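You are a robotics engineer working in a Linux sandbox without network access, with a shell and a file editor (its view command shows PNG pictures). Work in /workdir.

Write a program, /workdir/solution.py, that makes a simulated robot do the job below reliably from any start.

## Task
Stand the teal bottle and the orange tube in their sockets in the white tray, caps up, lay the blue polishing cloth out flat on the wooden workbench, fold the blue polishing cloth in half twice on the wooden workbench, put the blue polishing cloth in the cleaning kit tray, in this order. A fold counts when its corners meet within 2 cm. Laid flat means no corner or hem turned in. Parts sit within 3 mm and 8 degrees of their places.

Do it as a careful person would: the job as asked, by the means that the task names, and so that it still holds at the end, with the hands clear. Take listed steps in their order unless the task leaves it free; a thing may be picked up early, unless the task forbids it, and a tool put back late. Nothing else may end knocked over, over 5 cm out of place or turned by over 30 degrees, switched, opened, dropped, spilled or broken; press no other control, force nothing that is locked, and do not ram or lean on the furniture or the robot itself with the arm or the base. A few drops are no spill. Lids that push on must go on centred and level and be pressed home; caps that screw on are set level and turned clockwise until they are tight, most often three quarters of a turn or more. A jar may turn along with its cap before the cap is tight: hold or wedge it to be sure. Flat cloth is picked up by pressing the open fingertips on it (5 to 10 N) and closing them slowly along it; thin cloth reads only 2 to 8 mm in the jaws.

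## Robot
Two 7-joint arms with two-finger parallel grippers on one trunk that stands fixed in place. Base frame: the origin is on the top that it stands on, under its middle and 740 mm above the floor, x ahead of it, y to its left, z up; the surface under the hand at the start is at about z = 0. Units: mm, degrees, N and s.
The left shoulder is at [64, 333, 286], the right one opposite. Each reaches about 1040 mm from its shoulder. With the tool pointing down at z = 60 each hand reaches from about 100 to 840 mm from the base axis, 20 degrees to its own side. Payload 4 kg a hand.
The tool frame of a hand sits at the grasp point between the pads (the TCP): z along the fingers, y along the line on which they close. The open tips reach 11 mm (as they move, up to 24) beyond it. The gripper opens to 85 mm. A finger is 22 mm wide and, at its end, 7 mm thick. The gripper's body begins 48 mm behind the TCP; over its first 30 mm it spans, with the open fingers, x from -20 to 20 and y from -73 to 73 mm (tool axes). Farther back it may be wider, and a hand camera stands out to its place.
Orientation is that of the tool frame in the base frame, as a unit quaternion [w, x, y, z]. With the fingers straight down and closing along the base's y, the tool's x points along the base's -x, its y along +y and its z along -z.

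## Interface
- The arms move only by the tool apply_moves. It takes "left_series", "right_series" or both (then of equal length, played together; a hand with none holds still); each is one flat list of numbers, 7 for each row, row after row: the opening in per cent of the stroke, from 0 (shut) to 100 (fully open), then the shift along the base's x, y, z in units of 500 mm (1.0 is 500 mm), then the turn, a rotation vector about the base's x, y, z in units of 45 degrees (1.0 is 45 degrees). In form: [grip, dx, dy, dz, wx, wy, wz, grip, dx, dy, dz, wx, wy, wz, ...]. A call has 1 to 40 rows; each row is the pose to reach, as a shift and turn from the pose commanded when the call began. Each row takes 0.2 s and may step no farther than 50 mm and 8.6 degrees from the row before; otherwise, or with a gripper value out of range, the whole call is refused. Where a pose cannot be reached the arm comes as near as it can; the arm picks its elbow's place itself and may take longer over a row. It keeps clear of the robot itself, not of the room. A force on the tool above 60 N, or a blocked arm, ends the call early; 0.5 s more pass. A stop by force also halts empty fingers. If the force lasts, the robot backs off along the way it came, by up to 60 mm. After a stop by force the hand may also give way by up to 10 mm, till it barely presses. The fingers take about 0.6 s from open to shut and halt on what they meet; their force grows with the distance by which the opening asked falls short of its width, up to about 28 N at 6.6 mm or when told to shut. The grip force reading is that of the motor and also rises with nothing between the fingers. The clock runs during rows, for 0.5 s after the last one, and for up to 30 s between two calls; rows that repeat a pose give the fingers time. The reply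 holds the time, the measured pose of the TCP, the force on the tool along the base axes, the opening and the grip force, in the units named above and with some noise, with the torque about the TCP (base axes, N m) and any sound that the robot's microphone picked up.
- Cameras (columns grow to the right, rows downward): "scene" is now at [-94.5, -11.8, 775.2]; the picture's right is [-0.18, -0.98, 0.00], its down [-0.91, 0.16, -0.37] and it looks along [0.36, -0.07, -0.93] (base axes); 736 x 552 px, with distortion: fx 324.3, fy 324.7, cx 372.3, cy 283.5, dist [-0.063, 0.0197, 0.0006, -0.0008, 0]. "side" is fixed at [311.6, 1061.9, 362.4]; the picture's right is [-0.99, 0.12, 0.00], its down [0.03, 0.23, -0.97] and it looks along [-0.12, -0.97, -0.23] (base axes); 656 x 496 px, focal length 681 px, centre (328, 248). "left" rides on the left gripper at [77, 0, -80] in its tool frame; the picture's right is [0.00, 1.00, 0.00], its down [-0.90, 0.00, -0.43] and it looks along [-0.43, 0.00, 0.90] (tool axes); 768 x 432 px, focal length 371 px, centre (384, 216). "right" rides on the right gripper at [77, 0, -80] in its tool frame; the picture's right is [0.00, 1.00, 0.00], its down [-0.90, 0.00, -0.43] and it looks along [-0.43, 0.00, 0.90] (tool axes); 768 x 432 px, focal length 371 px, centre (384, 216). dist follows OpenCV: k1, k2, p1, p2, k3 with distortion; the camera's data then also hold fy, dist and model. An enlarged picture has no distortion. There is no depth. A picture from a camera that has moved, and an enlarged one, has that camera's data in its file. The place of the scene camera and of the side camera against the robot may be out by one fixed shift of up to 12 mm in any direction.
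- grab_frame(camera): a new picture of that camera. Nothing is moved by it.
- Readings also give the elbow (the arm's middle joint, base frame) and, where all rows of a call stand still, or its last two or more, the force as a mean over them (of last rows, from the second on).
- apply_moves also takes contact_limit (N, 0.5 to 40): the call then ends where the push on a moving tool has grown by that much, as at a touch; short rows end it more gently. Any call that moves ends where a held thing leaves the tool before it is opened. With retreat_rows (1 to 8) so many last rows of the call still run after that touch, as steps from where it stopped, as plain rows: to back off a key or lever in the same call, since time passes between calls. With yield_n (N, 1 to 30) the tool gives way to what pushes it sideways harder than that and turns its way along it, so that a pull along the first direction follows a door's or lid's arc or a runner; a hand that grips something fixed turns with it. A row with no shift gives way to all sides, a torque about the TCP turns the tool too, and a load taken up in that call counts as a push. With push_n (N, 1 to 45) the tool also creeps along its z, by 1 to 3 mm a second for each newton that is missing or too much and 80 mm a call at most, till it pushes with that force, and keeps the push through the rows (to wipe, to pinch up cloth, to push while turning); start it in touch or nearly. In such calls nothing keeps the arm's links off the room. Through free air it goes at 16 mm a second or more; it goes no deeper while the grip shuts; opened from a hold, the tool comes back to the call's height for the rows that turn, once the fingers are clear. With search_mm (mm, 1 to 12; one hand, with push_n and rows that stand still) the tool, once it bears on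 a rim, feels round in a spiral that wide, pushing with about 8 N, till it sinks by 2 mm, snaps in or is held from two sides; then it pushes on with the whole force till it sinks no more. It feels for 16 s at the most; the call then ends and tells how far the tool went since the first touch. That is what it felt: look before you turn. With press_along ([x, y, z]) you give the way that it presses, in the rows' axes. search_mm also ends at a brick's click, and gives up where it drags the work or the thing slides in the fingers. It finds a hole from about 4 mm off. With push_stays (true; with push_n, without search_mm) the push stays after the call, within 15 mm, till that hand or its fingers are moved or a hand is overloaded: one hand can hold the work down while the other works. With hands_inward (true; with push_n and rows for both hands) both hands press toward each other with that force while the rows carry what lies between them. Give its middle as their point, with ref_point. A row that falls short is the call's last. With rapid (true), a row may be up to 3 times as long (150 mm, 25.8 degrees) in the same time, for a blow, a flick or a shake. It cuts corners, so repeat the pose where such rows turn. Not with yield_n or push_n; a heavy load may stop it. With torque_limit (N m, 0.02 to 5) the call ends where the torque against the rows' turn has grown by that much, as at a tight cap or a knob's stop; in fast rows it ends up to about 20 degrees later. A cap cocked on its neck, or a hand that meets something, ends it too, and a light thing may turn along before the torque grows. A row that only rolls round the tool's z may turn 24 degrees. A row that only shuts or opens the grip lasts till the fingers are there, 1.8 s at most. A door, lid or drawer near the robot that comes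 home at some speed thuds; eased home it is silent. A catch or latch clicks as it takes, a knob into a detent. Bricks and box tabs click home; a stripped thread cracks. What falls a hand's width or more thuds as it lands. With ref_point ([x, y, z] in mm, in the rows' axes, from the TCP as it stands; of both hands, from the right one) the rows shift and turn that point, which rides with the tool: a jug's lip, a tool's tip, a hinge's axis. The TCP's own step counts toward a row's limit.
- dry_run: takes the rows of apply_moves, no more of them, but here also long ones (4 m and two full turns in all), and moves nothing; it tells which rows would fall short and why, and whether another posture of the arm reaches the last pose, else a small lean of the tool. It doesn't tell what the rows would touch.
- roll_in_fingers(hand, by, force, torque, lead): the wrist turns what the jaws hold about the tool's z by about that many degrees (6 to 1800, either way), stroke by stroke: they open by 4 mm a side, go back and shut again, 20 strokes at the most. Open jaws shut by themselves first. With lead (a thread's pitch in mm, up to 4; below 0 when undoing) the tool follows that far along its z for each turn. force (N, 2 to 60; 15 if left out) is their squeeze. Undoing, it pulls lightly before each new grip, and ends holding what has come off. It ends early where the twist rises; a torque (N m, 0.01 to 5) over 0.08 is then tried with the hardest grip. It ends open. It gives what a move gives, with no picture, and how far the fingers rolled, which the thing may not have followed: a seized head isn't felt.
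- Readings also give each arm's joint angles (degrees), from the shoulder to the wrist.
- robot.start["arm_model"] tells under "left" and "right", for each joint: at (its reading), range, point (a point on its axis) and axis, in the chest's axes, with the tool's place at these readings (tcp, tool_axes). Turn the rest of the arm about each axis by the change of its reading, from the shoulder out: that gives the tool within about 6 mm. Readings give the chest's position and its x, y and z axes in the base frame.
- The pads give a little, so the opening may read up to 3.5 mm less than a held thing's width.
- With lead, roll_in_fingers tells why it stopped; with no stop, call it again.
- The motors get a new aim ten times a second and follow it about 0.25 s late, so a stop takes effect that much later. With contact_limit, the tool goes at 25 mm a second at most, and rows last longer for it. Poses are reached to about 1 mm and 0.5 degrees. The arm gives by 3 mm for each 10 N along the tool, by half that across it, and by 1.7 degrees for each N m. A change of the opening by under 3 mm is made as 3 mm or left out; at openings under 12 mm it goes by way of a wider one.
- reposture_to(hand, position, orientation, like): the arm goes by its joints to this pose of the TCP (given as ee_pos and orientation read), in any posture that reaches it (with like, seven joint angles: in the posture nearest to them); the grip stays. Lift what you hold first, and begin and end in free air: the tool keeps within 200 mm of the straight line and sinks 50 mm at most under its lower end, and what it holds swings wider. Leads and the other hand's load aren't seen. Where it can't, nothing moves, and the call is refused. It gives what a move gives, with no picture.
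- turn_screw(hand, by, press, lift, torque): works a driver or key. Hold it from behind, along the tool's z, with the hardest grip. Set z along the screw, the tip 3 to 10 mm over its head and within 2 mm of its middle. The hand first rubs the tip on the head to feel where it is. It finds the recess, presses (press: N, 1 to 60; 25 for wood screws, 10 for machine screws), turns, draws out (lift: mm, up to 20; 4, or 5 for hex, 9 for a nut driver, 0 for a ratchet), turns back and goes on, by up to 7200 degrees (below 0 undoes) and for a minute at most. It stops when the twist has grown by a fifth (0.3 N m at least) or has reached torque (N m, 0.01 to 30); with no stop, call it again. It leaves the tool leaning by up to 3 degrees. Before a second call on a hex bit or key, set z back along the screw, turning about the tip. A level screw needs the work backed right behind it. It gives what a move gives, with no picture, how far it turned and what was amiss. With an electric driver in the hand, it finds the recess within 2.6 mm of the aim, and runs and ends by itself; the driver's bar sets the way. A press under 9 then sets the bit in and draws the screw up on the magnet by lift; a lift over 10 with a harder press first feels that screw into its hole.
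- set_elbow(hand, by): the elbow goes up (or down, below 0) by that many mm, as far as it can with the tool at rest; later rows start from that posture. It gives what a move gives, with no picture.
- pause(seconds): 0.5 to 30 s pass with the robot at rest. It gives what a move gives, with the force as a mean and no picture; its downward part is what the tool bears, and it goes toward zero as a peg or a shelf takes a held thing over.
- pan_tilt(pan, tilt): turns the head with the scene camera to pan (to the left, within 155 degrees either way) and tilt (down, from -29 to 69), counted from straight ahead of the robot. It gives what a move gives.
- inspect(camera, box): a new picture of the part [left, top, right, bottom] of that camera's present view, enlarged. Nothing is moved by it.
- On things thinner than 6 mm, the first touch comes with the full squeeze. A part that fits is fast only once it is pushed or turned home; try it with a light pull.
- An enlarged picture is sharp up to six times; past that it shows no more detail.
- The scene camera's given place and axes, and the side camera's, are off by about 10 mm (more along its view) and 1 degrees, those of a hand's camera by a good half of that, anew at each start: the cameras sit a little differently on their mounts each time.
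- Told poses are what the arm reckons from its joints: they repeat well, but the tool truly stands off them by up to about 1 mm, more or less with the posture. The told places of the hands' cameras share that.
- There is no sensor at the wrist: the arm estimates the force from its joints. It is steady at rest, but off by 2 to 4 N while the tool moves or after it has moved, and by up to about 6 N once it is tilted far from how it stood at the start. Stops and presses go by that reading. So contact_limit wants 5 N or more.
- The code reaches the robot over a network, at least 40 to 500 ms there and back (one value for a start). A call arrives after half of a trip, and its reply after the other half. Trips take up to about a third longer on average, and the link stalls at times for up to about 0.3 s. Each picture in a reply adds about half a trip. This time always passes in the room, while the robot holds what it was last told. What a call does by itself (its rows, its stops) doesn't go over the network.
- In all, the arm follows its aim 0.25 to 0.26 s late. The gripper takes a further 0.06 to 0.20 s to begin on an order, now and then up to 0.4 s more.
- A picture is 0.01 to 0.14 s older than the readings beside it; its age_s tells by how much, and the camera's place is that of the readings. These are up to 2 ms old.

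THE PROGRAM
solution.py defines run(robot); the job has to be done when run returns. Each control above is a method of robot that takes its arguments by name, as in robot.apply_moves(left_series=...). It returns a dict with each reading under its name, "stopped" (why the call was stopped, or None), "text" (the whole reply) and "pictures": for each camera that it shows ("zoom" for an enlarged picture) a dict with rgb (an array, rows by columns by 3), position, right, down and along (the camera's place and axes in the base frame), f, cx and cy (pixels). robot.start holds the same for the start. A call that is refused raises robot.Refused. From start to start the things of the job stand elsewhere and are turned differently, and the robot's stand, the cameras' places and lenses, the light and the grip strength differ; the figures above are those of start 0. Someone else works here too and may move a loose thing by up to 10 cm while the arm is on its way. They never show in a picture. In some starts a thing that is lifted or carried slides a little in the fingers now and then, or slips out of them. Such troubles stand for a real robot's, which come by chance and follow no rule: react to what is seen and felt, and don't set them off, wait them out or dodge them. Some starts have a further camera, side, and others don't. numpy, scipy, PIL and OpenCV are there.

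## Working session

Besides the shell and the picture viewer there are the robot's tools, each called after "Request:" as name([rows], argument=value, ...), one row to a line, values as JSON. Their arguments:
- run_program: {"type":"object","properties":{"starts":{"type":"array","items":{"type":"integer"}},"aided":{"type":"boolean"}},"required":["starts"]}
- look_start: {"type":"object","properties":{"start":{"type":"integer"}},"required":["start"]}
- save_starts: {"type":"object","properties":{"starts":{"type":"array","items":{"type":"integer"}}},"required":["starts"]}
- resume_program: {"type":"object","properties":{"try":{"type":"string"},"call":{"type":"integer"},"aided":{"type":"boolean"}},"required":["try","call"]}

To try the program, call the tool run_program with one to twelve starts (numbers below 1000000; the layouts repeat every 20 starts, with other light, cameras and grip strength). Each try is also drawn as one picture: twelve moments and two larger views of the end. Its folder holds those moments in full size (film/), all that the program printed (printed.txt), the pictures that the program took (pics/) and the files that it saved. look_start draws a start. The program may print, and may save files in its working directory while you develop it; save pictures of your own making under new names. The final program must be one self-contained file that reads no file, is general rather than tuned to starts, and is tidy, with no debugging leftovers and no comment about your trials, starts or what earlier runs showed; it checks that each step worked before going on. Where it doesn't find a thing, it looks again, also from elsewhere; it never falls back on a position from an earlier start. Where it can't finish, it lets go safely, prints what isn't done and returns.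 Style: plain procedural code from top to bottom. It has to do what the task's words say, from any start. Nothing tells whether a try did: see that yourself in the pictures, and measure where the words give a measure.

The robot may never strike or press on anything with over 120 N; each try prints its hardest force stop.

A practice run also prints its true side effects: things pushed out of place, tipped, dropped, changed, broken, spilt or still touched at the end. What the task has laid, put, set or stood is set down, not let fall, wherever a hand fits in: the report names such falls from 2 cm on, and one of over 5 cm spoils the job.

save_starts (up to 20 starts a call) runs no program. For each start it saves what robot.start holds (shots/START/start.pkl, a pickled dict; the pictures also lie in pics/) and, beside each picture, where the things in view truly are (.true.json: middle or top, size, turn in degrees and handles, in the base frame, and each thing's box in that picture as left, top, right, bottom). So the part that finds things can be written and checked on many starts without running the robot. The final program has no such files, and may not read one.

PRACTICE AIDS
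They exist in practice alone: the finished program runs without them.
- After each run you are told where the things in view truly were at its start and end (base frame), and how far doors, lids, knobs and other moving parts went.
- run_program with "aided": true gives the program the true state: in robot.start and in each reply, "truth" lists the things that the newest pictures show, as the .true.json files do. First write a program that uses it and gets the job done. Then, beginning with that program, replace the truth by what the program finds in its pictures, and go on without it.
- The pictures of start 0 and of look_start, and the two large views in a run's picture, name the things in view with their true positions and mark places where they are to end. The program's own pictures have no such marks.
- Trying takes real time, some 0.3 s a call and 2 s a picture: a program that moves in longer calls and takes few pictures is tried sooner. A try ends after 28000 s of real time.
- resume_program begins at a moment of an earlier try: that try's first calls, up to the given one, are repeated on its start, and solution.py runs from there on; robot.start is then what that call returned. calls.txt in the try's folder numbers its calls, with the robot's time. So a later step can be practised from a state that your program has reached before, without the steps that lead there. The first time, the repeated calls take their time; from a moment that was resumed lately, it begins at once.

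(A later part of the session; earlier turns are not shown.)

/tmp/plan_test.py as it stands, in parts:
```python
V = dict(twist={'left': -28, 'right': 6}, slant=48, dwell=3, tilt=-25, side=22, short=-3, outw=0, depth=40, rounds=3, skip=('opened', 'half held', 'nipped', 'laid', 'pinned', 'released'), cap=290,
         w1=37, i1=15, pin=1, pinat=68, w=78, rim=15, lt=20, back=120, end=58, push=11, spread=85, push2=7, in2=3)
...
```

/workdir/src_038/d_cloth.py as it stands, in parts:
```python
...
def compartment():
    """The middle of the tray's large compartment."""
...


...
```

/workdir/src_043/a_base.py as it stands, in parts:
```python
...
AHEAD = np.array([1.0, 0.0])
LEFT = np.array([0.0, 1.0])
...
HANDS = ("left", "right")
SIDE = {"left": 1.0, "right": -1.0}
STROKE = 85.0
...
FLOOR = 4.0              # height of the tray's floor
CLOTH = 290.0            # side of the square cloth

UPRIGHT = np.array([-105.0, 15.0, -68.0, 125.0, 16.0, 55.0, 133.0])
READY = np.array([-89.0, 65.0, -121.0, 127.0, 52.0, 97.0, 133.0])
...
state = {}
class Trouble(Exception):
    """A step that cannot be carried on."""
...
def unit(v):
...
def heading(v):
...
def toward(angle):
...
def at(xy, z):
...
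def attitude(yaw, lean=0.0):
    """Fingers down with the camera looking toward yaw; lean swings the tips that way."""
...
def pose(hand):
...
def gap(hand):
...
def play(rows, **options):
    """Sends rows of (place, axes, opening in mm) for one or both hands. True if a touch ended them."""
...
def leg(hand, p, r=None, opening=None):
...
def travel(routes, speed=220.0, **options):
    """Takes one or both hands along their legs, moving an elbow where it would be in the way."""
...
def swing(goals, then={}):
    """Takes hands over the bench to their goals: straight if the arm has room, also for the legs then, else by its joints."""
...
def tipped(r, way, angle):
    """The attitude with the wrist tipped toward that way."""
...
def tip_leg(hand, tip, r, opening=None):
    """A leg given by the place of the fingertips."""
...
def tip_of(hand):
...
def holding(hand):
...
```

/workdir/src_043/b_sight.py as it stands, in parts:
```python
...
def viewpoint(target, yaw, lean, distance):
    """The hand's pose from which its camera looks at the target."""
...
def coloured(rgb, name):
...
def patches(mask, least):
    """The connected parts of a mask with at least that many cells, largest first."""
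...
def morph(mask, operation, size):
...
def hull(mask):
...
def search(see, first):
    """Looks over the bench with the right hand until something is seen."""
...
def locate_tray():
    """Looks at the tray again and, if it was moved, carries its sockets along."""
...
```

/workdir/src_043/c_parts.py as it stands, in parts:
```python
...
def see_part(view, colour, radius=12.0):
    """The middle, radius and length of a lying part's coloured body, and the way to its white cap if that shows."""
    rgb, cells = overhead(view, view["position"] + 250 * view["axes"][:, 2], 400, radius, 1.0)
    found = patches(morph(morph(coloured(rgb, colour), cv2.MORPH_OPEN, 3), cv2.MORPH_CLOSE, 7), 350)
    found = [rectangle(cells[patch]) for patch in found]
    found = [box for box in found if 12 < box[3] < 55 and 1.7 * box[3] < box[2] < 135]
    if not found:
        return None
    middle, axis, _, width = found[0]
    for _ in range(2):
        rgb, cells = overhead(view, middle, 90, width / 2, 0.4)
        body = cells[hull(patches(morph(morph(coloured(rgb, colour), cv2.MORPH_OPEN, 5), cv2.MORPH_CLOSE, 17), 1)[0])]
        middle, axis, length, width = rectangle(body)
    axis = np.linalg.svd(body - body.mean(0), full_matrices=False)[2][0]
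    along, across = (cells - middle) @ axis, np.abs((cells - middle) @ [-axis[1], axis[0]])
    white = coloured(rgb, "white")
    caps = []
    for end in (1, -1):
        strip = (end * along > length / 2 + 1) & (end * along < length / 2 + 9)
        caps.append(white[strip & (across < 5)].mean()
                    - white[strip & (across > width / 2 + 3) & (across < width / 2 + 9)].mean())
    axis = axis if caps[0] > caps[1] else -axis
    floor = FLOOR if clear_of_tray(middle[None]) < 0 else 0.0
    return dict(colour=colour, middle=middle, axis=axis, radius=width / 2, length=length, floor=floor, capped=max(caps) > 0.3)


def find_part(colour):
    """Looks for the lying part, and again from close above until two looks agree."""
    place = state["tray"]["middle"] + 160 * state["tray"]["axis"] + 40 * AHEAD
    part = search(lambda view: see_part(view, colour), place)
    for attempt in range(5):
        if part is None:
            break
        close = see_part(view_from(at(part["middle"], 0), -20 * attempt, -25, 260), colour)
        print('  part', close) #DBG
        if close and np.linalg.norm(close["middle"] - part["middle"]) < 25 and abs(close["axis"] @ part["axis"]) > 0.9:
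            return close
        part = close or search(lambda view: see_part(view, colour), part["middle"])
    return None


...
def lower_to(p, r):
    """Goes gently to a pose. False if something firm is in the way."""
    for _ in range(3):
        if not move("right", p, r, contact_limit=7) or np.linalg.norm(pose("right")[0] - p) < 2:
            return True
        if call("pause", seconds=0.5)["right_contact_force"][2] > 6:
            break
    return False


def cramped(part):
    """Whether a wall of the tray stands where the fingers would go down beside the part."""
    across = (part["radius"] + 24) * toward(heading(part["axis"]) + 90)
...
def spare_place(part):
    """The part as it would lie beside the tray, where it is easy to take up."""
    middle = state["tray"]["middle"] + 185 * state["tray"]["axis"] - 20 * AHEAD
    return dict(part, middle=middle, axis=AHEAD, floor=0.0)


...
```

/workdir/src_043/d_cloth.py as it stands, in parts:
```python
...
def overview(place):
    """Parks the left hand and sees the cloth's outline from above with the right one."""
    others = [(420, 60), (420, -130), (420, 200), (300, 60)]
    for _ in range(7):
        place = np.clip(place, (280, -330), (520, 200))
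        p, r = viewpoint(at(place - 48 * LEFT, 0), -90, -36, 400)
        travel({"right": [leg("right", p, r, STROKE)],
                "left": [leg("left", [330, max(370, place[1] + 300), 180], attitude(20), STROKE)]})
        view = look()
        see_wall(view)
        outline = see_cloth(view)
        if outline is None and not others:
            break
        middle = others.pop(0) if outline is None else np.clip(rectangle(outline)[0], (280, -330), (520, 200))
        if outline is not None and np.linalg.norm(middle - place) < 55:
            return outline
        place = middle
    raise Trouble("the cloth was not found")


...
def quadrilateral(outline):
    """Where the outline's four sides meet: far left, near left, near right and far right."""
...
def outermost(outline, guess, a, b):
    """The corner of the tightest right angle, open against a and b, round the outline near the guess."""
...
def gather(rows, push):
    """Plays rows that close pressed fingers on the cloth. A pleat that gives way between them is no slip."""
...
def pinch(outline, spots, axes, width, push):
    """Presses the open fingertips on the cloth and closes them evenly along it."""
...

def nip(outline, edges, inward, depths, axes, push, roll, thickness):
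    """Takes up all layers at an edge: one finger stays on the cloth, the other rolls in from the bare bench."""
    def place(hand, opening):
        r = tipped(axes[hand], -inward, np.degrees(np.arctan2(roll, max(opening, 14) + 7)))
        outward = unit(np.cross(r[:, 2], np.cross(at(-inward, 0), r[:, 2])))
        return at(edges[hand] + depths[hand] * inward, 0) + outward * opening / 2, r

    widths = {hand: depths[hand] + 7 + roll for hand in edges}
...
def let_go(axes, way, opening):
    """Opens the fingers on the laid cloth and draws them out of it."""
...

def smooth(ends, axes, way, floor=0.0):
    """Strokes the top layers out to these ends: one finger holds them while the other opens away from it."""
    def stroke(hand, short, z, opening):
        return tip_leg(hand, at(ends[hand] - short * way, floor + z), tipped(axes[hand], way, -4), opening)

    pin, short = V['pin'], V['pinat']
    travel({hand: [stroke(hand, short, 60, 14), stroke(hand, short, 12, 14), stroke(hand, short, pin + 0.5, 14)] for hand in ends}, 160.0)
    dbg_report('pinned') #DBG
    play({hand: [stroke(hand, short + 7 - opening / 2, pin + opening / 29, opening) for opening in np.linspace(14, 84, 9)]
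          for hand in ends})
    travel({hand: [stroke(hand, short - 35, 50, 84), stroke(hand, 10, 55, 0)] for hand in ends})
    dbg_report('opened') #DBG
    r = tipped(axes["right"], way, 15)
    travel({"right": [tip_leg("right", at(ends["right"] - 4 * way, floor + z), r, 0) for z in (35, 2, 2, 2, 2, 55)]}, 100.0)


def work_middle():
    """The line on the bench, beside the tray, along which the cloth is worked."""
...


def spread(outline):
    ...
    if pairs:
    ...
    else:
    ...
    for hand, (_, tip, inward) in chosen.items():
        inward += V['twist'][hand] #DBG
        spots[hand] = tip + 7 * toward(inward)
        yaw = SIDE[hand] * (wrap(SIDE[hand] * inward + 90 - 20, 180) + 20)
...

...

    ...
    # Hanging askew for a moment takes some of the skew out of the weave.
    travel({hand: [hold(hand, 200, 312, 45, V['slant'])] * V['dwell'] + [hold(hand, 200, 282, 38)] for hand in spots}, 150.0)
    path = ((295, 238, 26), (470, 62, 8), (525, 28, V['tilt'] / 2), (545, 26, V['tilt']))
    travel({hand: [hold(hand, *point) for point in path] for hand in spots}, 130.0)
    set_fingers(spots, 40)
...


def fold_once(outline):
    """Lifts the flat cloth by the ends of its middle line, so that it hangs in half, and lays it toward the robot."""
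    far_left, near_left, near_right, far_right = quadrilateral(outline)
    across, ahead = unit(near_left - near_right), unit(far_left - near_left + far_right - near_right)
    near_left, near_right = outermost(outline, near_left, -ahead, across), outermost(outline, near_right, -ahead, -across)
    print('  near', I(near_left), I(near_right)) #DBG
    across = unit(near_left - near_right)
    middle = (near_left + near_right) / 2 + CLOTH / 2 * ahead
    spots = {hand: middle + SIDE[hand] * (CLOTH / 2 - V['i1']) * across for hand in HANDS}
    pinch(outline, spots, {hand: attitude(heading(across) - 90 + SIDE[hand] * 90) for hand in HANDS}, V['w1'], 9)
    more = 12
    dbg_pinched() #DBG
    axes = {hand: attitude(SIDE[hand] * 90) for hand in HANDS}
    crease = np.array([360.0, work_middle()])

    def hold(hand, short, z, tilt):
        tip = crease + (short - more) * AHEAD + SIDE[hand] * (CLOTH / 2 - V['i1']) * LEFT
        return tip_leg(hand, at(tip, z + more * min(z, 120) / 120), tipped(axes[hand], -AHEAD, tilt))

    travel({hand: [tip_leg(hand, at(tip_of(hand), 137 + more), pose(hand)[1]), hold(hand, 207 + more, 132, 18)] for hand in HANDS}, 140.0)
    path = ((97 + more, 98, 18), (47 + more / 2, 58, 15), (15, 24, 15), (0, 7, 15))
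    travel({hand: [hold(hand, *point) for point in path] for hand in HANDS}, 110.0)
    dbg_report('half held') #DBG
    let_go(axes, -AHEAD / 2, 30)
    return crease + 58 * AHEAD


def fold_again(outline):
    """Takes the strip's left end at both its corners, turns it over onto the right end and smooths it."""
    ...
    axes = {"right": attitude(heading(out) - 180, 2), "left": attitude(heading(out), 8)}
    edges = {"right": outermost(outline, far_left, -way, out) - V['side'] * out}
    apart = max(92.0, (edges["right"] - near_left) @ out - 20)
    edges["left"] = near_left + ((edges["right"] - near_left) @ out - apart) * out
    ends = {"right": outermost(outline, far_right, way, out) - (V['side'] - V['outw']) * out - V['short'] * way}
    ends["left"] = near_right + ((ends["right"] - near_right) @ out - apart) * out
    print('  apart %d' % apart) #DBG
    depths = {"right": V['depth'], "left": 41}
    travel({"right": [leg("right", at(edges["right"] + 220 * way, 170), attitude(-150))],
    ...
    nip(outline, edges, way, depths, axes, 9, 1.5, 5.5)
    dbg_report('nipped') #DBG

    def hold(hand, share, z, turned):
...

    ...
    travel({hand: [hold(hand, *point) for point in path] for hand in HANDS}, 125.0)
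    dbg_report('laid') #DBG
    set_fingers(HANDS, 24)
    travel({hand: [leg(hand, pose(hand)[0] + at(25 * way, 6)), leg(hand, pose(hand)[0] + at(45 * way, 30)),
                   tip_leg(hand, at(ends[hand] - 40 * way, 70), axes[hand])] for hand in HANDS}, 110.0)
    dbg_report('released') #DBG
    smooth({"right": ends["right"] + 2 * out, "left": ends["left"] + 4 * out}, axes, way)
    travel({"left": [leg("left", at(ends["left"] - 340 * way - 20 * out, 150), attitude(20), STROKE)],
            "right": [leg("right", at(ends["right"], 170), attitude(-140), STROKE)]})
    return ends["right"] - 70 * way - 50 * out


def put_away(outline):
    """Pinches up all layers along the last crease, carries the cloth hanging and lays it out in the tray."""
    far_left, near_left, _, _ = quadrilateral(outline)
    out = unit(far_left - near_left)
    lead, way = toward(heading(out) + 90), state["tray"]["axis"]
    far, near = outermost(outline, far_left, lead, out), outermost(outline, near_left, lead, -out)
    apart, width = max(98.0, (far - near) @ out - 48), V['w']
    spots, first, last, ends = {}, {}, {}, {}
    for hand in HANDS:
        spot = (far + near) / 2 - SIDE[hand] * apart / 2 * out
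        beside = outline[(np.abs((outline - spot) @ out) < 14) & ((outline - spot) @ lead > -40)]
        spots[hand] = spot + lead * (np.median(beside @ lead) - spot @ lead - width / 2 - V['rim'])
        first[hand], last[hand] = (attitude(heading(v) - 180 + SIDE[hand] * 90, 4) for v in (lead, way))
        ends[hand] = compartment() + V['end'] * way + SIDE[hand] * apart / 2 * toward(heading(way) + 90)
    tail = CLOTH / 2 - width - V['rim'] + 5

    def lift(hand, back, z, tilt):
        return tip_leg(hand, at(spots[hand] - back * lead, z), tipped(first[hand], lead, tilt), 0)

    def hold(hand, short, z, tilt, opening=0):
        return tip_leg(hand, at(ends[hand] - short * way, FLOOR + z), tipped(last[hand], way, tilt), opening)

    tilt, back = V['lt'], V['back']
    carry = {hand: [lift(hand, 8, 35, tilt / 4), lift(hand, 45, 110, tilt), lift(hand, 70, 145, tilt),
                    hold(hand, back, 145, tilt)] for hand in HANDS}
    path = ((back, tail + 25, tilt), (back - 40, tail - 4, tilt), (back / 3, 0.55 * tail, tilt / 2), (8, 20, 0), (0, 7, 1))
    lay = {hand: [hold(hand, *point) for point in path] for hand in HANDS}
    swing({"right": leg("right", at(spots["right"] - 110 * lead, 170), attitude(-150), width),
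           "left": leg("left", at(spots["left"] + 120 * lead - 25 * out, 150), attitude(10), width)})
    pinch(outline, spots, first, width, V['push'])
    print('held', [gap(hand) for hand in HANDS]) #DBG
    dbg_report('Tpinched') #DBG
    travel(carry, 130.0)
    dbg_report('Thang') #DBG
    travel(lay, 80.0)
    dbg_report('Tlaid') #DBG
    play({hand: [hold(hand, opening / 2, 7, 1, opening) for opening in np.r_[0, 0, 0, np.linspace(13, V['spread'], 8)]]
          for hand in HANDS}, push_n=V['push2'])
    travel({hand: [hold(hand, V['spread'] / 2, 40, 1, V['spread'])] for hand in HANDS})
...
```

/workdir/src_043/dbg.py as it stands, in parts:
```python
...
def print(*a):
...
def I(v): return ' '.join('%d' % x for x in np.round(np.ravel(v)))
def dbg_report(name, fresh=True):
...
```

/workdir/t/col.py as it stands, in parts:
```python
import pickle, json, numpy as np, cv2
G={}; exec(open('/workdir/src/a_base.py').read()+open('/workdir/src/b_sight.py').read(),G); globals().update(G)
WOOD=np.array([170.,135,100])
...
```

View /workdir/v/a.png

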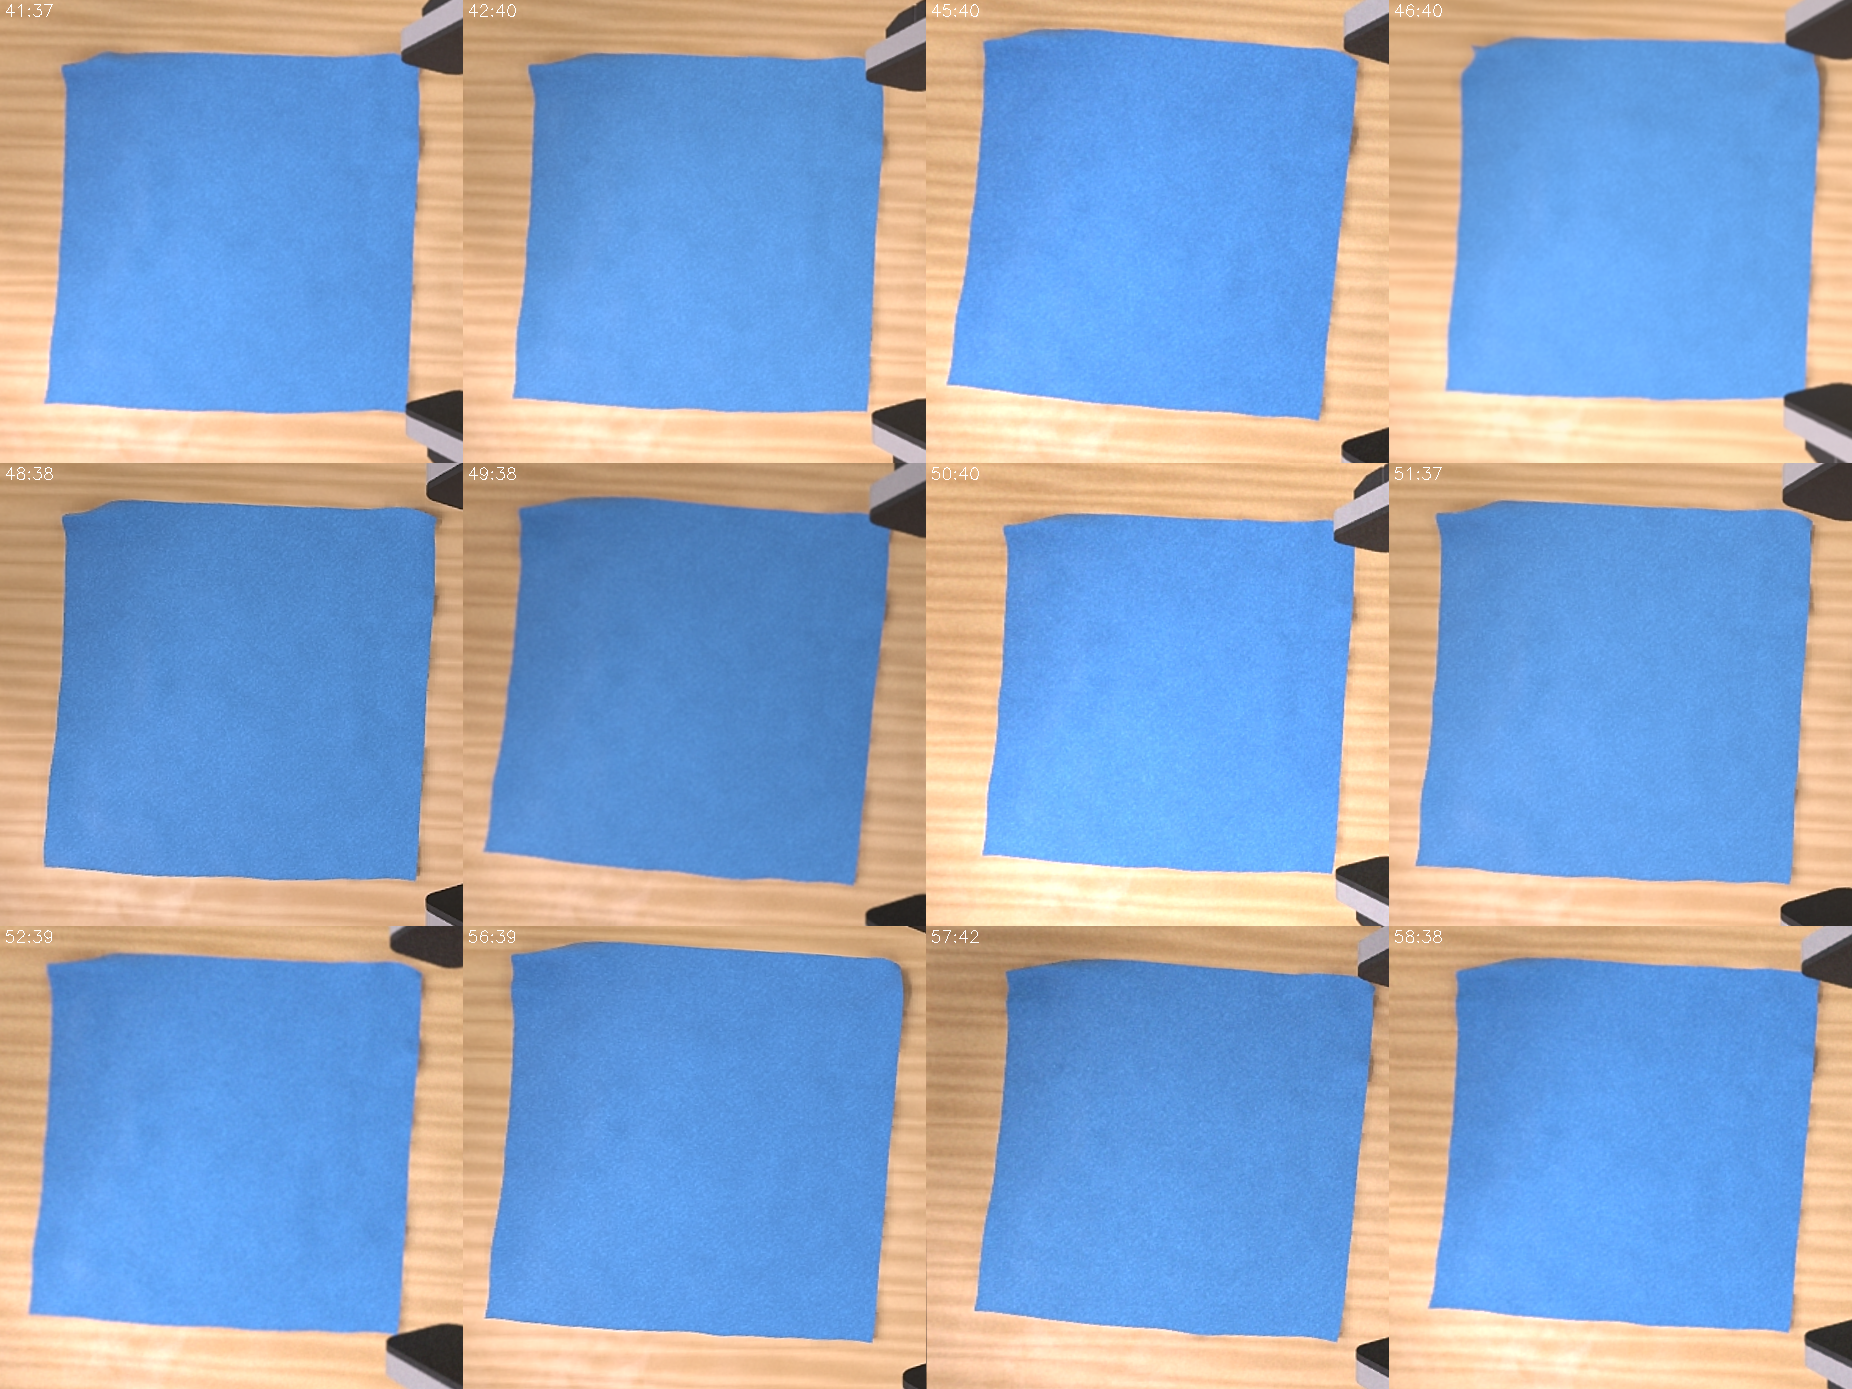

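```bash
cd /workdir; python3 - <<'E'
import re
def sub(f, a, b, n=1):
    s=open(f).read(); assert s.count(a)>=1, (f,a); assert n is None or s.count(a)==n, (a, s.count(a)); open(f,'w').write(s.replace(a,b))
d='src/d_cloth.py'
sub(d,'''        p, r = viewpoint(at(place - 48 * LEFT, 0), -90, -36, 400)
        travel({"right"''','''        p, r = viewpoint(at(place - 64 * LEFT, 0), -90, -36, 400)
        swing({"right"''')
sub(d,'''swing({"right": [leg("right", p, r, STROKE)],
                "left": [leg("left", [330, max(370, place[1] + 300), 180], attitude(20), STROKE)]})''',
'''swing({"right": leg("right", p, r, STROKE),
               "left": leg("left", [330, max(370, place[1] + 300), 180], attitude(20), STROKE)})''')
sub(d,'''        inward += V['twist'][hand] #DBG
''','''        inward += {"left": -28, "right": 6}[hand]
''')
sub(d,'''hold(hand, 200, 312, 45, V['slant'])] * V['dwell'] + [hold(hand, 200, 282, 38)] for hand in spots}, 150.0)''','''hold(hand, 200, 312, 45, 48)] * 3 + [hold(hand, 200, 282, 38)] for hand in spots}, 150.0)''')
sub(d,'''(525, 28, V['tilt'] / 2), (545, 26, V['tilt']))''','''(525, 28, -12.5), (545, 26, -25))''')
s=open(d).read()
a=s.index('def fold_once'); b=s.index('def fold_again')
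s=s[:a]+'''def fold_once(outline):
    """Lifts the flat cloth by the ends of its middle line, so that it hangs in half, and lays it toward the robot."""
    far_left, near_left, near_right, far_right = quadrilateral(outline)
    across, ahead = unit(near_left - near_right), unit(far_left - near_left + far_right - near_right)
    near_left, near_right = outermost(outline, near_left, -ahead, across), outermost(outline, near_right, -ahead, -across)
    print('  near', I(near_left), I(near_right)) #DBG
    across, half = unit(near_left - near_right), CLOTH / 2 - 15
    middle = (near_left + near_right) / 2 + CLOTH / 2 * ahead
    spots = {hand: middle + SIDE[hand] * half * across for hand in HANDS}
    pinch(outline, spots, {hand: attitude(heading(across) - 90 + SIDE[hand] * 90) for hand in HANDS}, 37, 9)
    axes = {hand: attitude(SIDE[hand] * 90) for hand in HANDS}
    crease = np.array([348.0, work_middle()])

    def hold(hand, short, z, tilt):
        tip = at(crease + short * AHEAD + SIDE[hand] * half * LEFT, z)
        return tip_leg(hand, tip, tipped(axes[hand], -AHEAD, tilt))

    travel({hand: [tip_leg(hand, at(tip_of(hand), 149), pose(hand)[1]), hold(hand, 219, 144, 18)] for hand in HANDS}, 140.0)
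    path = ((109, 108, 18), (53, 64, 15), (15, 26.5, 15), (0, 7.7, 15))
    travel({hand: [hold(hand, *point) for point in path] for hand in HANDS}, 110.0)
    let_go(axes, -AHEAD / 2, 30)
    return crease + 70 * AHEAD


'''+s[b:]
a=s.index('def smooth'); b=s.index('def work_middle')
s=s[:a]+'''def smooth(ends, axes, way, floor=0.0):
    """Strokes the top layers out to these ends: one finger holds them while the other opens away from it."""
    def stroke(hand, short, z, opening):
        return tip_leg(hand, at(ends[hand] - short * way, floor + z), tipped(axes[hand], way, -4), opening)

    travel({hand: [stroke(hand, 68, z, 14) for z in (60, 12, 1.5)] for hand in ends}, 160.0)
    play({hand: [stroke(hand, 75 - opening / 2, 1 + opening / 29, opening) for opening in np.linspace(14, 84, 9)]
          for hand in ends})
    travel({hand: [stroke(hand, 33, 50, 84), stroke(hand, 10, 55, 0)] for hand in ends})


def press_corner(spot, r, floor=0.0):
    """Presses a curled corner down with the right hand's shut fingers."""
    travel({"right": [tip_leg("right", at(spot, floor + z), r, 0) for z in (35, 2, 2, 2, 2, 55)]}, 100.0)


'''+s[b:]
a=s.index('def put_away')
s=s[:a]+'''def put_away(outline):
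    """Pinches up all layers along the last crease, carries the cloth hanging and draws it out flat in the tray."""
    locate_tray()
    far_left, near_left, _, _ = quadrilateral(outline)
    out = unit(far_left - near_left)
    lead, way = toward(heading(out) + 90), state["tray"]["axis"]
    far, near = outermost(outline, far_left, lead, out), outermost(outline, near_left, lead, -out)
    apart, width = max(98.0, (far - near) @ out - 48), 70
    spots, first, last, ends = {}, {}, {}, {}
    for hand in HANDS:
        spot = (far + near) / 2 - SIDE[hand] * apart / 2 * out
        beside = outline[(np.abs((outline - spot) @ out) < 14) & ((outline - spot) @ lead > -40)]
        spots[hand] = spot + lead * (np.median(beside @ lead) - spot @ lead - width / 2 - 4)
        first[hand], last[hand] = (attitude(heading(v) - 180 + SIDE[hand] * 90, 4) for v in (lead, way))
        ends[hand] = compartment() + 66 * way + SIDE[hand] * apart / 2 * toward(heading(way) + 90)

    def lift(hand, back, z, tilt):
        return tip_leg(hand, at(spots[hand] - back * lead, z), tipped(first[hand], lead, tilt), 0)

    def hold(hand, short, z, tilt, opening=0):
        return tip_leg(hand, at(ends[hand] - short * way, FLOOR + z), tipped(last[hand], way, tilt), opening)

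    swing({"right": leg("right", at(spots["right"] - 110 * lead, 170), attitude(-150), width),
           "left": leg("left", at(spots["left"] + 120 * lead - 25 * out, 150), attitude(10), width)})
    pinch(outline, spots, first, width, 11)
    print('held', [gap(hand) for hand in HANDS]) #DBG
    if V.get('chew'): chew(HANDS, 9, 11) #DBG
    travel({hand: [lift(hand, 8, 35, 5), lift(hand, 45, 110, 20), lift(hand, 70, 145, 20), hold(hand, 130, 135, 22)]
            for hand in HANDS}, 130.0)
    dbg_report('Thang') #DBG
    path = ((132, 101, 22), (95, 72, 20), (45, 42, 10), (8, 20, 0), (0, 7, 1))
    travel({hand: [hold(hand, *point) for point in path] for hand in HANDS}, 80.0)
    play({hand: [hold(hand, opening / 2, 7, 1, opening) for opening in np.r_[13, 13, np.linspace(13, 44, 8)]]
          for hand in HANDS}, push_n=7)
    travel({hand: [hold(hand, 22, 40, 1, 44), hold(hand, 10, 130, 10, 44)] for hand in HANDS}, 150.0)
    travel({"left": [leg("left", [300, 100, 170], attitude(20), STROKE)]})
    return compartment()
'''
open(d,'w').write(s)
sub(d,'''    for _ in range(3):
        # A hem caught crosswise keeps the pads apart; it works itself upright when they bite again.
        wedged = [hand for hand in edges if gap(hand) > thickness]
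        if wedged:
            gather({hand: [tip_leg(hand, tip_of(hand), pose(hand)[1], opening) for opening in (20, 20, 20, 0, 0, 0)]
                    for hand in wedged}, push / 2)
            print('chewed', [gap(hand) for hand in edges]) #DBG
    if not all(holding(hand) for hand in edges):
        raise Trouble("the fingers took up no cloth")
''','''    chew(edges, thickness, push)
''')
sub(d,'''def nip(''','''def chew(hands, thickness, push):
    """Bites again where cloth caught crosswise keeps the pads apart; it works itself upright that way."""
    for _ in range(3):
        wedged = [hand for hand in hands if gap(hand) > thickness]
        if wedged:
            gather({hand: [tip_leg(hand, tip_of(hand), pose(hand)[1], opening) for opening in (20, 20, 20, 0, 0, 0)]
                    for hand in wedged}, push / 2)
            print('chewed', [gap(hand) for hand in hands]) #DBG
    if not all(holding(hand) for hand in hands):
        raise Trouble("the fingers took up no cloth")


def nip(''')
sub(d,"- V['side'] * out}","- 22 * out}")
sub(d,"- (V['side'] - V['outw']) * out - V['short'] * way}","- 22 * out + 3 * way}")
sub(d,"""{"right": V['depth'], "left": 41}""","""{"right": 40, "left": 41}""")
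sub(d,"""    dbg_report('nipped') #DBG\n""","")
sub(d,"""    dbg_report('laid') #DBG\n""","")
sub(d,"""    dbg_report('released') #DBG\n""","")
sub(d,'''ends["left"] + 4 * out}, axes, way)
''','''ends["left"] + 4 * out}, axes, way)
    press_corner(ends["right"] + 2 * out - 4 * way, tipped(axes["right"], way, 15))
''')

c='src/c_parts.py'
sub(c,'''    place = state["tray"]["middle"] + 160 * state["tray"]["axis"] + 40 * AHEAD
    part = search(lambda view: see_part(view, colour), place)
''','''    def see(view):
        seen = {name: see_part(view, name) for name in PARTS}
        state["lying"].update({name: part["middle"] for name, part in seen.items() if part})
        return seen[colour]

    part = search(see, state["tray"]["middle"] + 160 * state["tray"]["axis"] + 40 * AHEAD)
''')
sub(c,'''search(lambda view: see_part(view, colour), part["middle"])''','''search(see, part["middle"])''')
sub(c,'''    """The part as it would lie beside the tray, where it is easy to take up."""
    middle = state["tray"]["middle"] + 185 * state["tray"]["axis"] - 20 * AHEAD
    return dict(part, middle=middle, axis=AHEAD, floor=0.0)
''','''    """The part as it would lie beside the tray, clear of the other part, where it is easy to take up."""
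    def free_space(place):
        return min([115.0] + [np.linalg.norm(place - xy) for name, xy in state["lying"].items() if name != part["colour"]])

    beside = state["tray"]["middle"] + 185 * state["tray"]["axis"]
    return dict(part, middle=max(beside - 20 * AHEAD, beside + 115 * AHEAD, key=free_space), axis=AHEAD, floor=0.0)
''')
sub(c,'''        body = cells[hull(patches(morph(morph(coloured(rgb, colour), cv2.MORPH_OPEN, 5), cv2.MORPH_CLOSE, 17), 1)[0])]
''','''        found = patches(morph(morph(coloured(rgb, colour), cv2.MORPH_OPEN, 5), cv2.MORPH_CLOSE, 17), 500)
        if not found:
            return None
        body = cells[hull(found[0])]
''')
sub('src/a_base.py','''CLOTH = 290.0            # side of the square cloth
''','''CLOTH = 290.0            # side of the square cloth
PARTS = {"teal": "bottle", "orange": "tube"}
''')
E
grep -n "V\[" src/[a-e]_*.py; python3 - <<'E'
import sys; sys.path.insert(0,'/workdir/t')
print(open('/workdir/t/fake.py').read())
E
```

```text
src/e_job.py:18:    for _ in range(V['rounds']):
"""kinematics-only stand-in robot: checks postures of solution.py offline"""
import sys,pickle,numpy as np
from scipy.spatial.transform import Rotation
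import os
_src=open('/workdir/solution.py').read()
for _a,_b in eval(os.environ.get('SUBS','[]')): assert _a in _src,_a; _src=_src.replace(_a,_b)
G={}; exec(_src,G)
class Fake:
    class Refused(Exception): pass
    def __init__(s,k,truths):
        s.start=pickle.load(open(f'/workdir/shots/{k}/start.pkl','rb')); s.now=dict(s.start); s.truths=truths; s.t=0
    def setq(s,h,q):
        p,r,P,A=G['forward'](h,q); x,y,z,w=Rotation.from_matrix(r).as_quat()
        s.now.update({h+'_joint angles':q,h+'_ee_pos':p,h+'_orientation':[w,x,y,z],h+'_elbow':P[3]})
    def rep(s,dt): s.t+=dt; s.now['time']=s.t; s.now['stopped']=None; s.now['text']=''; return dict(s.now)
    def apply_moves(s,**kw):
        for h in G['HANDS']:
            if h+'_series' in kw:
                rows=np.array(kw[h+'_series']).reshape(-1,7); p,r=G['pose'](h); q=G['joints'](h)
                last=np.zeros(7)
                for x in rows:
                    assert np.linalg.norm(x[1:4]-last[1:4])*500<=50 and np.linalg.norm(G['turn_between'](G['turn'](last[4:]*45),G['turn'](x[4:]*45)))<=8.6,'step'
                    last=x; q=G['follow'](h,q,(p+x[1:4]*500,G['turn'](x[4:]*45)@r))
                    if s.t>20: s.worst=min(getattr(s,'worst',(99,)),(round(G['room'](h,q),1),h,round(s.t)))
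                s.setq(h,q); s.now[h+'_finger_gap']=max(2.3,rows[-1,0]*.85)
        return s.rep(len(rows)*.2+.8)
    def set_elbow(s,hand,by): s.setq(hand,G['swung'](hand,G['joints'](hand),by)); return s.rep(2)
    def reposture_to(s,hand,like,**k): s.setq(hand,np.array(like)); return s.rep(4)
    def inspect(s,**k): return {}
    def pause(s,seconds): return s.rep(seconds)
    def grab_frame(s,camera):
        c=s.truths[0] if camera!='scene' or len(s.truths)==1 else s.truths.pop(0)
        return {'pictures':{camera:s.start['pictures'][camera]},'truth':[{'name':'blue polishing cloth','own_corners':c,'lies_open':0,'top_z':0}]}
if __name__=='__main__':
    G['run'](Fake(int(sys.argv[1]) if len(sys.argv)>1 else 0,[[[296,162,13],[351,89,1],[385,-76,1],[431,176,1]],[[260,170,0],[260,-130,0],[560,-130,0],[560,170,0]],[[490,170,0],[490,-130,0],[490,-130,0],[490,170,0]]]))
```

```bash
cd /tmp; python3 /workdir/t/fake9.py 41 v 2>/dev/null | grep -v TRUTH | grep -v '^  part' | cut -c1-150 | head -170; sed -n 786,789p /workdir/solution.py
```

```text
V {'cap': 520, 'A': 0, 'chew': 1}
  t3 l p[230 520 200] g85.0 F[0 0 0] el704 r p[ 230 -520  200] g85.0 F[0 0 0] el706 
  reposture -105 15 -68 125 16 55 133 got -105 15 -68 125 16 55 133
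  t7 l p[230 510 187] g85.0 F[0 0 0] el693 
  reposture -89 65 -121 127 52 97 133 got -89 65 -121 127 52 97 133
  t11 l p[261 480 201] g85.0 F[0 0 0] el468 
  reposture -105 15 -68 125 16 55 133 got -105 15 -68 125 16 55 133
  t15 r p[ 230 -510  187] g85.0 F[0 0 0] el693 
  reposture -89 65 -121 127 52 97 133 got -89 65 -121 127 52 97 133
  t19 r p[ 261 -480  201] g85.0 F[0 0 0] el468 
  reposture -80 66 -108 118 59 89 22 got -80 66 -108 118 59 89 22
  t23 r p[ 353 -471  175] g85.0 F[0 0 0] el459 
  t24 r p[ 353 -471  148] g85.0 F[0 0 0] el444 
  t25 r p[ 353 -471  175] g85.0 F[0 0 0] el460 
  reposture -33 58 -107 106 44 97 99 got -33 58 -107 106 44 97 99
  t29 r p[ 348 -225  245] g85.0 F[0 0 0] el514 
  t30 r p[ 348 -225  245] g85.0 F[0 0 0] el514 
  t32 r p[ 489 -197  155] g85.0 F[0 0 0] el425 
  reposture -18 62 -78 79 44 97 -52 got -18 62 -78 79 44 97 -52
  t36 r p[ 469 -196  175] g85.0 F[0 0 0] el488 
  t37 r p[ 469 -196   73] g50.0 F[0 0 0] el434 
  t39 r p[ 469 -196   27] g50.0 F[0 0 0] el407 
  t40 r p[ 469 -196   27] g32.0 F[0 0 0] el407 
  t42 r p[ 469 -196  175] g32.0 F[0 0 0] el488 
  mark 0 150 0.0 nan
  reposture -106 74 -67 99 4 80 113 got -106 74 -67 99 4 80 113
  t46 r p[ 297 -498  175] g32.0 F[0 0 0] el404 
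  t47 r p[ 297 -498  175] g32.0 F[0 0 0] el404 
  t48 r p[ 297 -498   98] g32.0 F[0 0 0] el350 
  mark 0 150 0.0 nan
  t49 r p[ 297 -498   59] g32.0 F[0 0 0] el322 
left [-0. -0. -3.]
  t50 r p[ 297 -498   59] g50.0 F[0 0 0] el322 
  t52 r p[ 286 -539  175] g50.0 F[0 0 0] el400 
  reposture -75 54 -108 111 43 99 137 got -75 54 -108 111 43 99 137
  t56 r p[ 308 -445  245] g50.0 F[0 0 0] el538 
  t57 r p[ 308 -445  245] g85.0 F[0 0 0] el540 
  tray [ 340. -385.] 0.0 272 212
== teal 57
  reposture -33 58 -107 106 44 97 99 got -33 58 -107 106 44 97 99
  t61 r p[ 348 -225  245] g85.0 F[0 0 0] el514 
  t62 r p[ 348 -225  245] g85.0 F[0 0 0] el514 
  t63 r p[ 364 -205  155] g85.0 F[0 0 0] el425 
  t64 r p[ 364 -205  175] g85.0 F[0 0 0] el438 
  reposture -5 62 -96 112 56 104 -18 got -5 62 -96 112 56 104 -18
  t68 r p[ 330 -184  175] g85.0 F[0 0 0] el487 
  t69 r p[ 330 -184   61] g36.6 F[0 0 0] el428 
  t70 r p[ 330 -184   28] g36.6 F[0 0 0] el404 
  t71 r p[ 330 -184   28] g18.6 F[0 0 0] el404 
  t73 r p[ 330 -184  175] g18.6 F[0 0 0] el512 
  mark 0 150 0.0 nan
  reposture -93 73 -63 90 -2 79 113 got -93 73 -63 90 -2 79 113
  t77 r p[ 384 -505  175] g18.6 F[0 0 0] el410 
  t78 r p[ 384 -505  175] g18.6 F[0 0 0] el410 
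  t80 r p[ 384 -505   86] g18.6 F[0 0 0] el349 
  mark 0 150 0.0 nan
  t81 r p[ 384 -505   48] g18.6 F[0 0 0] el321 
left [-0.  0. -3.]
  t82 r p[ 384 -505   48] g36.6 F[0 0 0] el321 
  t84 r p[ 374 -546  175] g36.6 F[0 0 0] el405 
  reposture -75 54 -108 111 43 99 137 got -75 54 -108 111 43 99 137
  t88 r p[ 308 -445  245] g36.6 F[0 0 0] el538 
  t89 r p[ 308 -445  245] g85.0 F[0 0 0] el540 
  tray [ 340. -385.] 0.0 272 212
== orange 89
  reposture -47 58 -109 113 41 58 21 got -47 58 -109 113 41 58 21
  t93 r p[ 380 -117  283] g85.0 F[0 0 0] el515 
  reposture -61 64 -113 126 56 92 90 got -61 64 -113 126 56 92 90
  t97 l p[330 370 180] g85.0 F[0 0 0] el474 
  t98 r p[ 380 -117  283] g85.0 F[0 0 0] el515 l p[330 370 180] g85.0 F[0 0 0] el474 
shape [136. 151. 293. 159.] 32 wall 738
  corners [(0.0, 300.0, 170.0, -56), (0.1, 431.0, 176.0, -110), (0.2, 385.0, -76.0, 85)]
  t101 l p[426 171  80] g54.0 F[0 0 0] el365 r p[385 -69  80] g54.0 F[0 0 0] el430 
  t102 l p[426 171  27] g54.0 F[0 0 0] el328 r p[385 -69  27] g54.0 F[0 0 0] el397 
  t105 l p[426 171  27] g2.3 F[0 0 0] el328 r p[385 -69  27] g2.3 F[0 0 0] el397 
  elbow left 50 11 15
  elbow right 50 15 15
  t112 l p[305 160 238] g2.3 F[0 0 0] el477 r p[305 -90 238] g2.3 F[0 0 0] el464 
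  t114 l p[215 160 301] g2.3 F[0 0 0] el493 r p[215 -90 301] g2.3 F[0 0 0] el474 
  t116 l p[217 122 324] g2.3 F[0 0 0] el530 r p[217 -59 169] g2.3 F[0 0 0] el345 
  t118 l p[215 152 305] g2.3 F[0 0 0] el535 r p[215 -84 274] g2.3 F[0 0 0] el451 
  t119 l p[215 160 301] g2.3 F[0 0 0] el533 r p[215 -90 301] g2.3 F[0 0 0] el474 
  t123 l p[535 160  48] g2.3 F[0 0 0] el473 r p[535 -90  48] g2.3 F[0 0 0] el432 
  t124 l p[535 160  48] g40.0 F[0 0 0] el473 r p[535 -90  48] g40.0 F[0 0 0] el432 
  t125 l p[535 160  80] g40.0 F[0 0 0] el497 r p[535 -90  80] g40.0 F[0 0 0] el454 
== spread 28
  t127 r p[535 -90 175] g40.0 F[0 0 0] el510 
  reposture -45 56 -101 106 36 58 31 got -45 56 -101 106 36 58 31
  t131 r p[ 425 -117  283] g40.0 F[0 0 0] el528 
  elbow left -50 3 3
  t134 l p[535 160 175] g40.0 F[0 0 0] el505 
  reposture -61 64 -113 126 56 92 90 got -61 64 -113 126 56 92 90
  t138 l p[330 370 180] g40.0 F[0 0 0] el474 
  t139 r p[ 425 -117  283] g85.0 F[0 0 0] el528 l p[330 370 180] g85.0 F[0 0 0] el474 
shape [290. 290. 290. 290.] 0 wall 738
flat 296 162 13 296 162 13 296 162 13 296 162 13 sides 0 0 0 0 open 0 top 0
  near 282 185 282 -105
     binds right [-35.  51. -90. 108.  42.  57.  25.] [[318.0, -524.0, 556.0], [426.0, -234.0, 499.0]]
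  elbow right -50 9 9
  t144 l p[427 170  83] g37.0 F[0 0 0] el516 r p[427 -90  83] g37.0 F[0 0 0] el500 
  t145 l p[427 170  30] g37.0 F[0 0 0] el486 r p[427 -90  30] g37.0 F[0 0 0] el470 
  t148 l p[427 170  30] g2.3 F[0 0 0] el486 r p[427 -90  30] g2.3 F[0 0 0] el470 
     binds left [-23.  50. -83. 105.  52.  75.  15.] [[350.0, 465.0, 560.0], [427.0, 170.0, 482.0]]
  elbow left -50 11 11
  elbow right -50 11 11
  t155 l p[560 165 167] g2.3 F[0 0 0] el510 r p[560 -95 167] g2.3 F[0 0 0] el498 
  t159 l p[342 165  31] g2.3 F[0 0 0] el483 r p[342 -95  31] g2.3 F[0 0 0] el469 
  t160 l p[342 165  31] g30.0 F[0 0 0] el483 r p[342 -95  31] g30.0 F[0 0 0] el469 
  t161 l p[329 165 110] g30.0 F[0 0 0] el523 r p[329 -95 110] g30.0 F[0 0 0] el496 
== fold_once 22
  elbow left -50 2 2
  t164 l p[329 165 175] g30.0 F[0 0 0] el508 
  reposture -61 64 -113 126 56 92 90 got -61 64 -113 126 56 92 90
  t168 l p[330 370 180] g30.0 F[0 0 0] el474 
  t170 r p[ 418 -117  283] g85.0 F[0 0 0] el429 l p[330 370 180] g85.0 F[0 0 0] el474 
shape [293. 145. 293. 145.] 0 wall 738
half L 0 0 0 R 0 0 0 at 296 162 296 162
  apart 103
  elbow right -50 9 9
  t175 r p[463 -37 170] g85.0 F[0 0 0] el486 l p[335 283 150] g85.0 F[0 0 0] el481 
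  t177 r p[464 168  81] g48.5 F[0 0 0] el406 l p[357 167  81] g49.5 F[0 0 0] el464 
  t178 r p[464 168  30] g48.5 F[0 0 0] el379 l p[357 167  30] g49.5 F[0 0 0] el426 
  t181 r p[464 147  31] g2.3 F[0 0 0] el384 l p[357 146  30] g2.3 F[0 0 0] el421 
held [2.3, 2.3]
  t185 l p[357 -84  41] g2.3 F[0 0 0] el407 r p[464 -92  35] g2.3 F[0 0 0] el201 
  t186 l p[357 -84  41] g24.0 F[0 0 0] el411 r p[464 -92  35] g24.0 F[0 0 0] el201 
  t188 l p[357 -87  87] g24.0 F[0 0 0] el520 r p[464 -91  86] g24.0 F[0 0 0] el444 
  elbow left -50 2 2
  t192 l p[357 -70  94] g24.0 F[0 0 0] el487 r p[464 -73  94] g24.0 F[0 0 0] el476 
  t193 r p[466 -43  26] g14.0 F[0 0 0] el435 l p[361 -40  25] g14.0 F[0 0 0] el457 
  t196 r p[465 -79  15] g84.0 F[0 0 0] el435 l p[362 -76  15] g84.0 F[0 0 0] el441 
  t197 r p[ 466 -101   79] g2.3 F[0 0 0] el475 l p[361 -98  79] g2.3 F[0 0 0] el473 
  t200 r p[ 466 -115   78] g2.3 F[0 0 0] el445 
  elbow left -50 8 8
  t205 l p[340 230 150] g85.0 F[0 0 0] el475 r p[ 463 -113  170] g85.0 F[0 0 0] el496 
== fold_again 35
  t207 r p[ 413 -195  283] g85.0 F[0 0 0] el374 l p[330 370 180] g85.0 F[0 0 0] el441 
shape [150. 148. 150. 148.] 0 wall 738
quarters x 0 0 0 0 y 0 0 0 0 z 13 13 13 13 = 0 / 0 t207
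  reposture -75 54 -108 111 43 99 137 got -75 54 -108 111 43 99 137
  t211 r p[ 308 -445  245] g85.0 F[0 0 0] el538 
  t212 r p[ 308 -445  245] g85.0 F[0 0 0] el540 
  tray [ 340. -385.] 0.0 272 212
  reposture -13 69 -99 95 68 96 -55 got -13 69 -99 95 68 96 -55
  t216 r p[ 461 -122  175] g85.0 F[0 0 0] el443 
  t218 r p[ 461 -122  170] g70.0 F[0 0 0] el440 l p[336 108 150] g70.0 F[0 0 0] el493 
  t220 l p[360 -12  76] g70.0 F[0 0 0] el440 r p[462 -12  76] g70.0 F[0 0 0] el395 
  t221 l p[360 -12  23] g70.0 F[0 0 0] el407 r p[462 -12  23] g70.0 F[0 0 0] el363 
  t224 l p[360 -12  23] g2.3 F[0 0 0] el407 r p[462 -12  23] g2.3 F[0 0 0] el363 
held [2.3, 2.3]
     binds right [-22.  51. -77. 106.  56.  91. -74.] [[355.0, -461.0, 555.0], [439.0, -176.0, 451.0]]
  t227 l p[354 -98 167] g2.3 F[0 0 0] el461 r p[458 -98 167] g2.3 F[0 0 0] el506 
     binds right [-22.  51. -77. 106.  56.  91. -74.] [[355.0, -461.0, 555.0], [439.0, -176.0, 451.0]]
  elbow right -50 7 13
  t231 l p[ 319 -264  164] g2.3 F[0 0 0] el441 r p[ 422 -264  164] g2.3 F[0 0 0] el531 
  t233 l p[ 288 -407  161] g2.3 F[0 0 0] el406 r p[ 392 -407  161] g2.3 F[0 0 0] el541 
Thang x 0 0 0 0 y 0 0 0 0 z 13 13 13 13 = 0 / 0 t232
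  t236 l p[ 288 -286   35] g2.3 F[0 0 0] el364 r p[ 392 -286   35] g2.3 F[0 0 0] el430 
  t239 l p[ 288 -308   33] g44.0 F[0 0 0] el356 r p[ 392 -308   33] g44.0 F[0 0 0] el428 
  t241 l p[ 288 -292  156] g44.0 F[0 0 0] el434 r p[ 392 -292  156] g44.0 F[0 0 0] el525 
  t244 l p[300 100 170] g85.0 F[0 0 0] el506 
== put_away 37
  t247 r p[ 340 -385  195] g85.0 F[0 0 0] el299 
reach 84
shape [147. 147. 147. 147.] 0 wall 738
in tray x 0 0 0 0 y 0 0 0 0 z 13 13 13 13 = 0 / 0 t247
  t248 r p[ 340 -385  195] g85.0 F[0 0 0] el308 
reach 84
shape [147. 147. 147. 147.] 0 wall 738
  reposture -52 64 -104 114 59 92 -66 got -52 64 -104 114 59 92 -66
        raise Slip("the part slipped out of the fingers")
    mark, edge = grip_mark(grip["colour"]), grip["edge"]
    print('  mark', edge, mark[150:].argmax() + 150, mark[edge:edge + 18].mean(), mark[edge - 18:edge].mean()) #DBG
    if edge and (mark[edge:edge + 18].mean() < 0.25 or mark[edge - 18:edge].mean() > 0.6):
```

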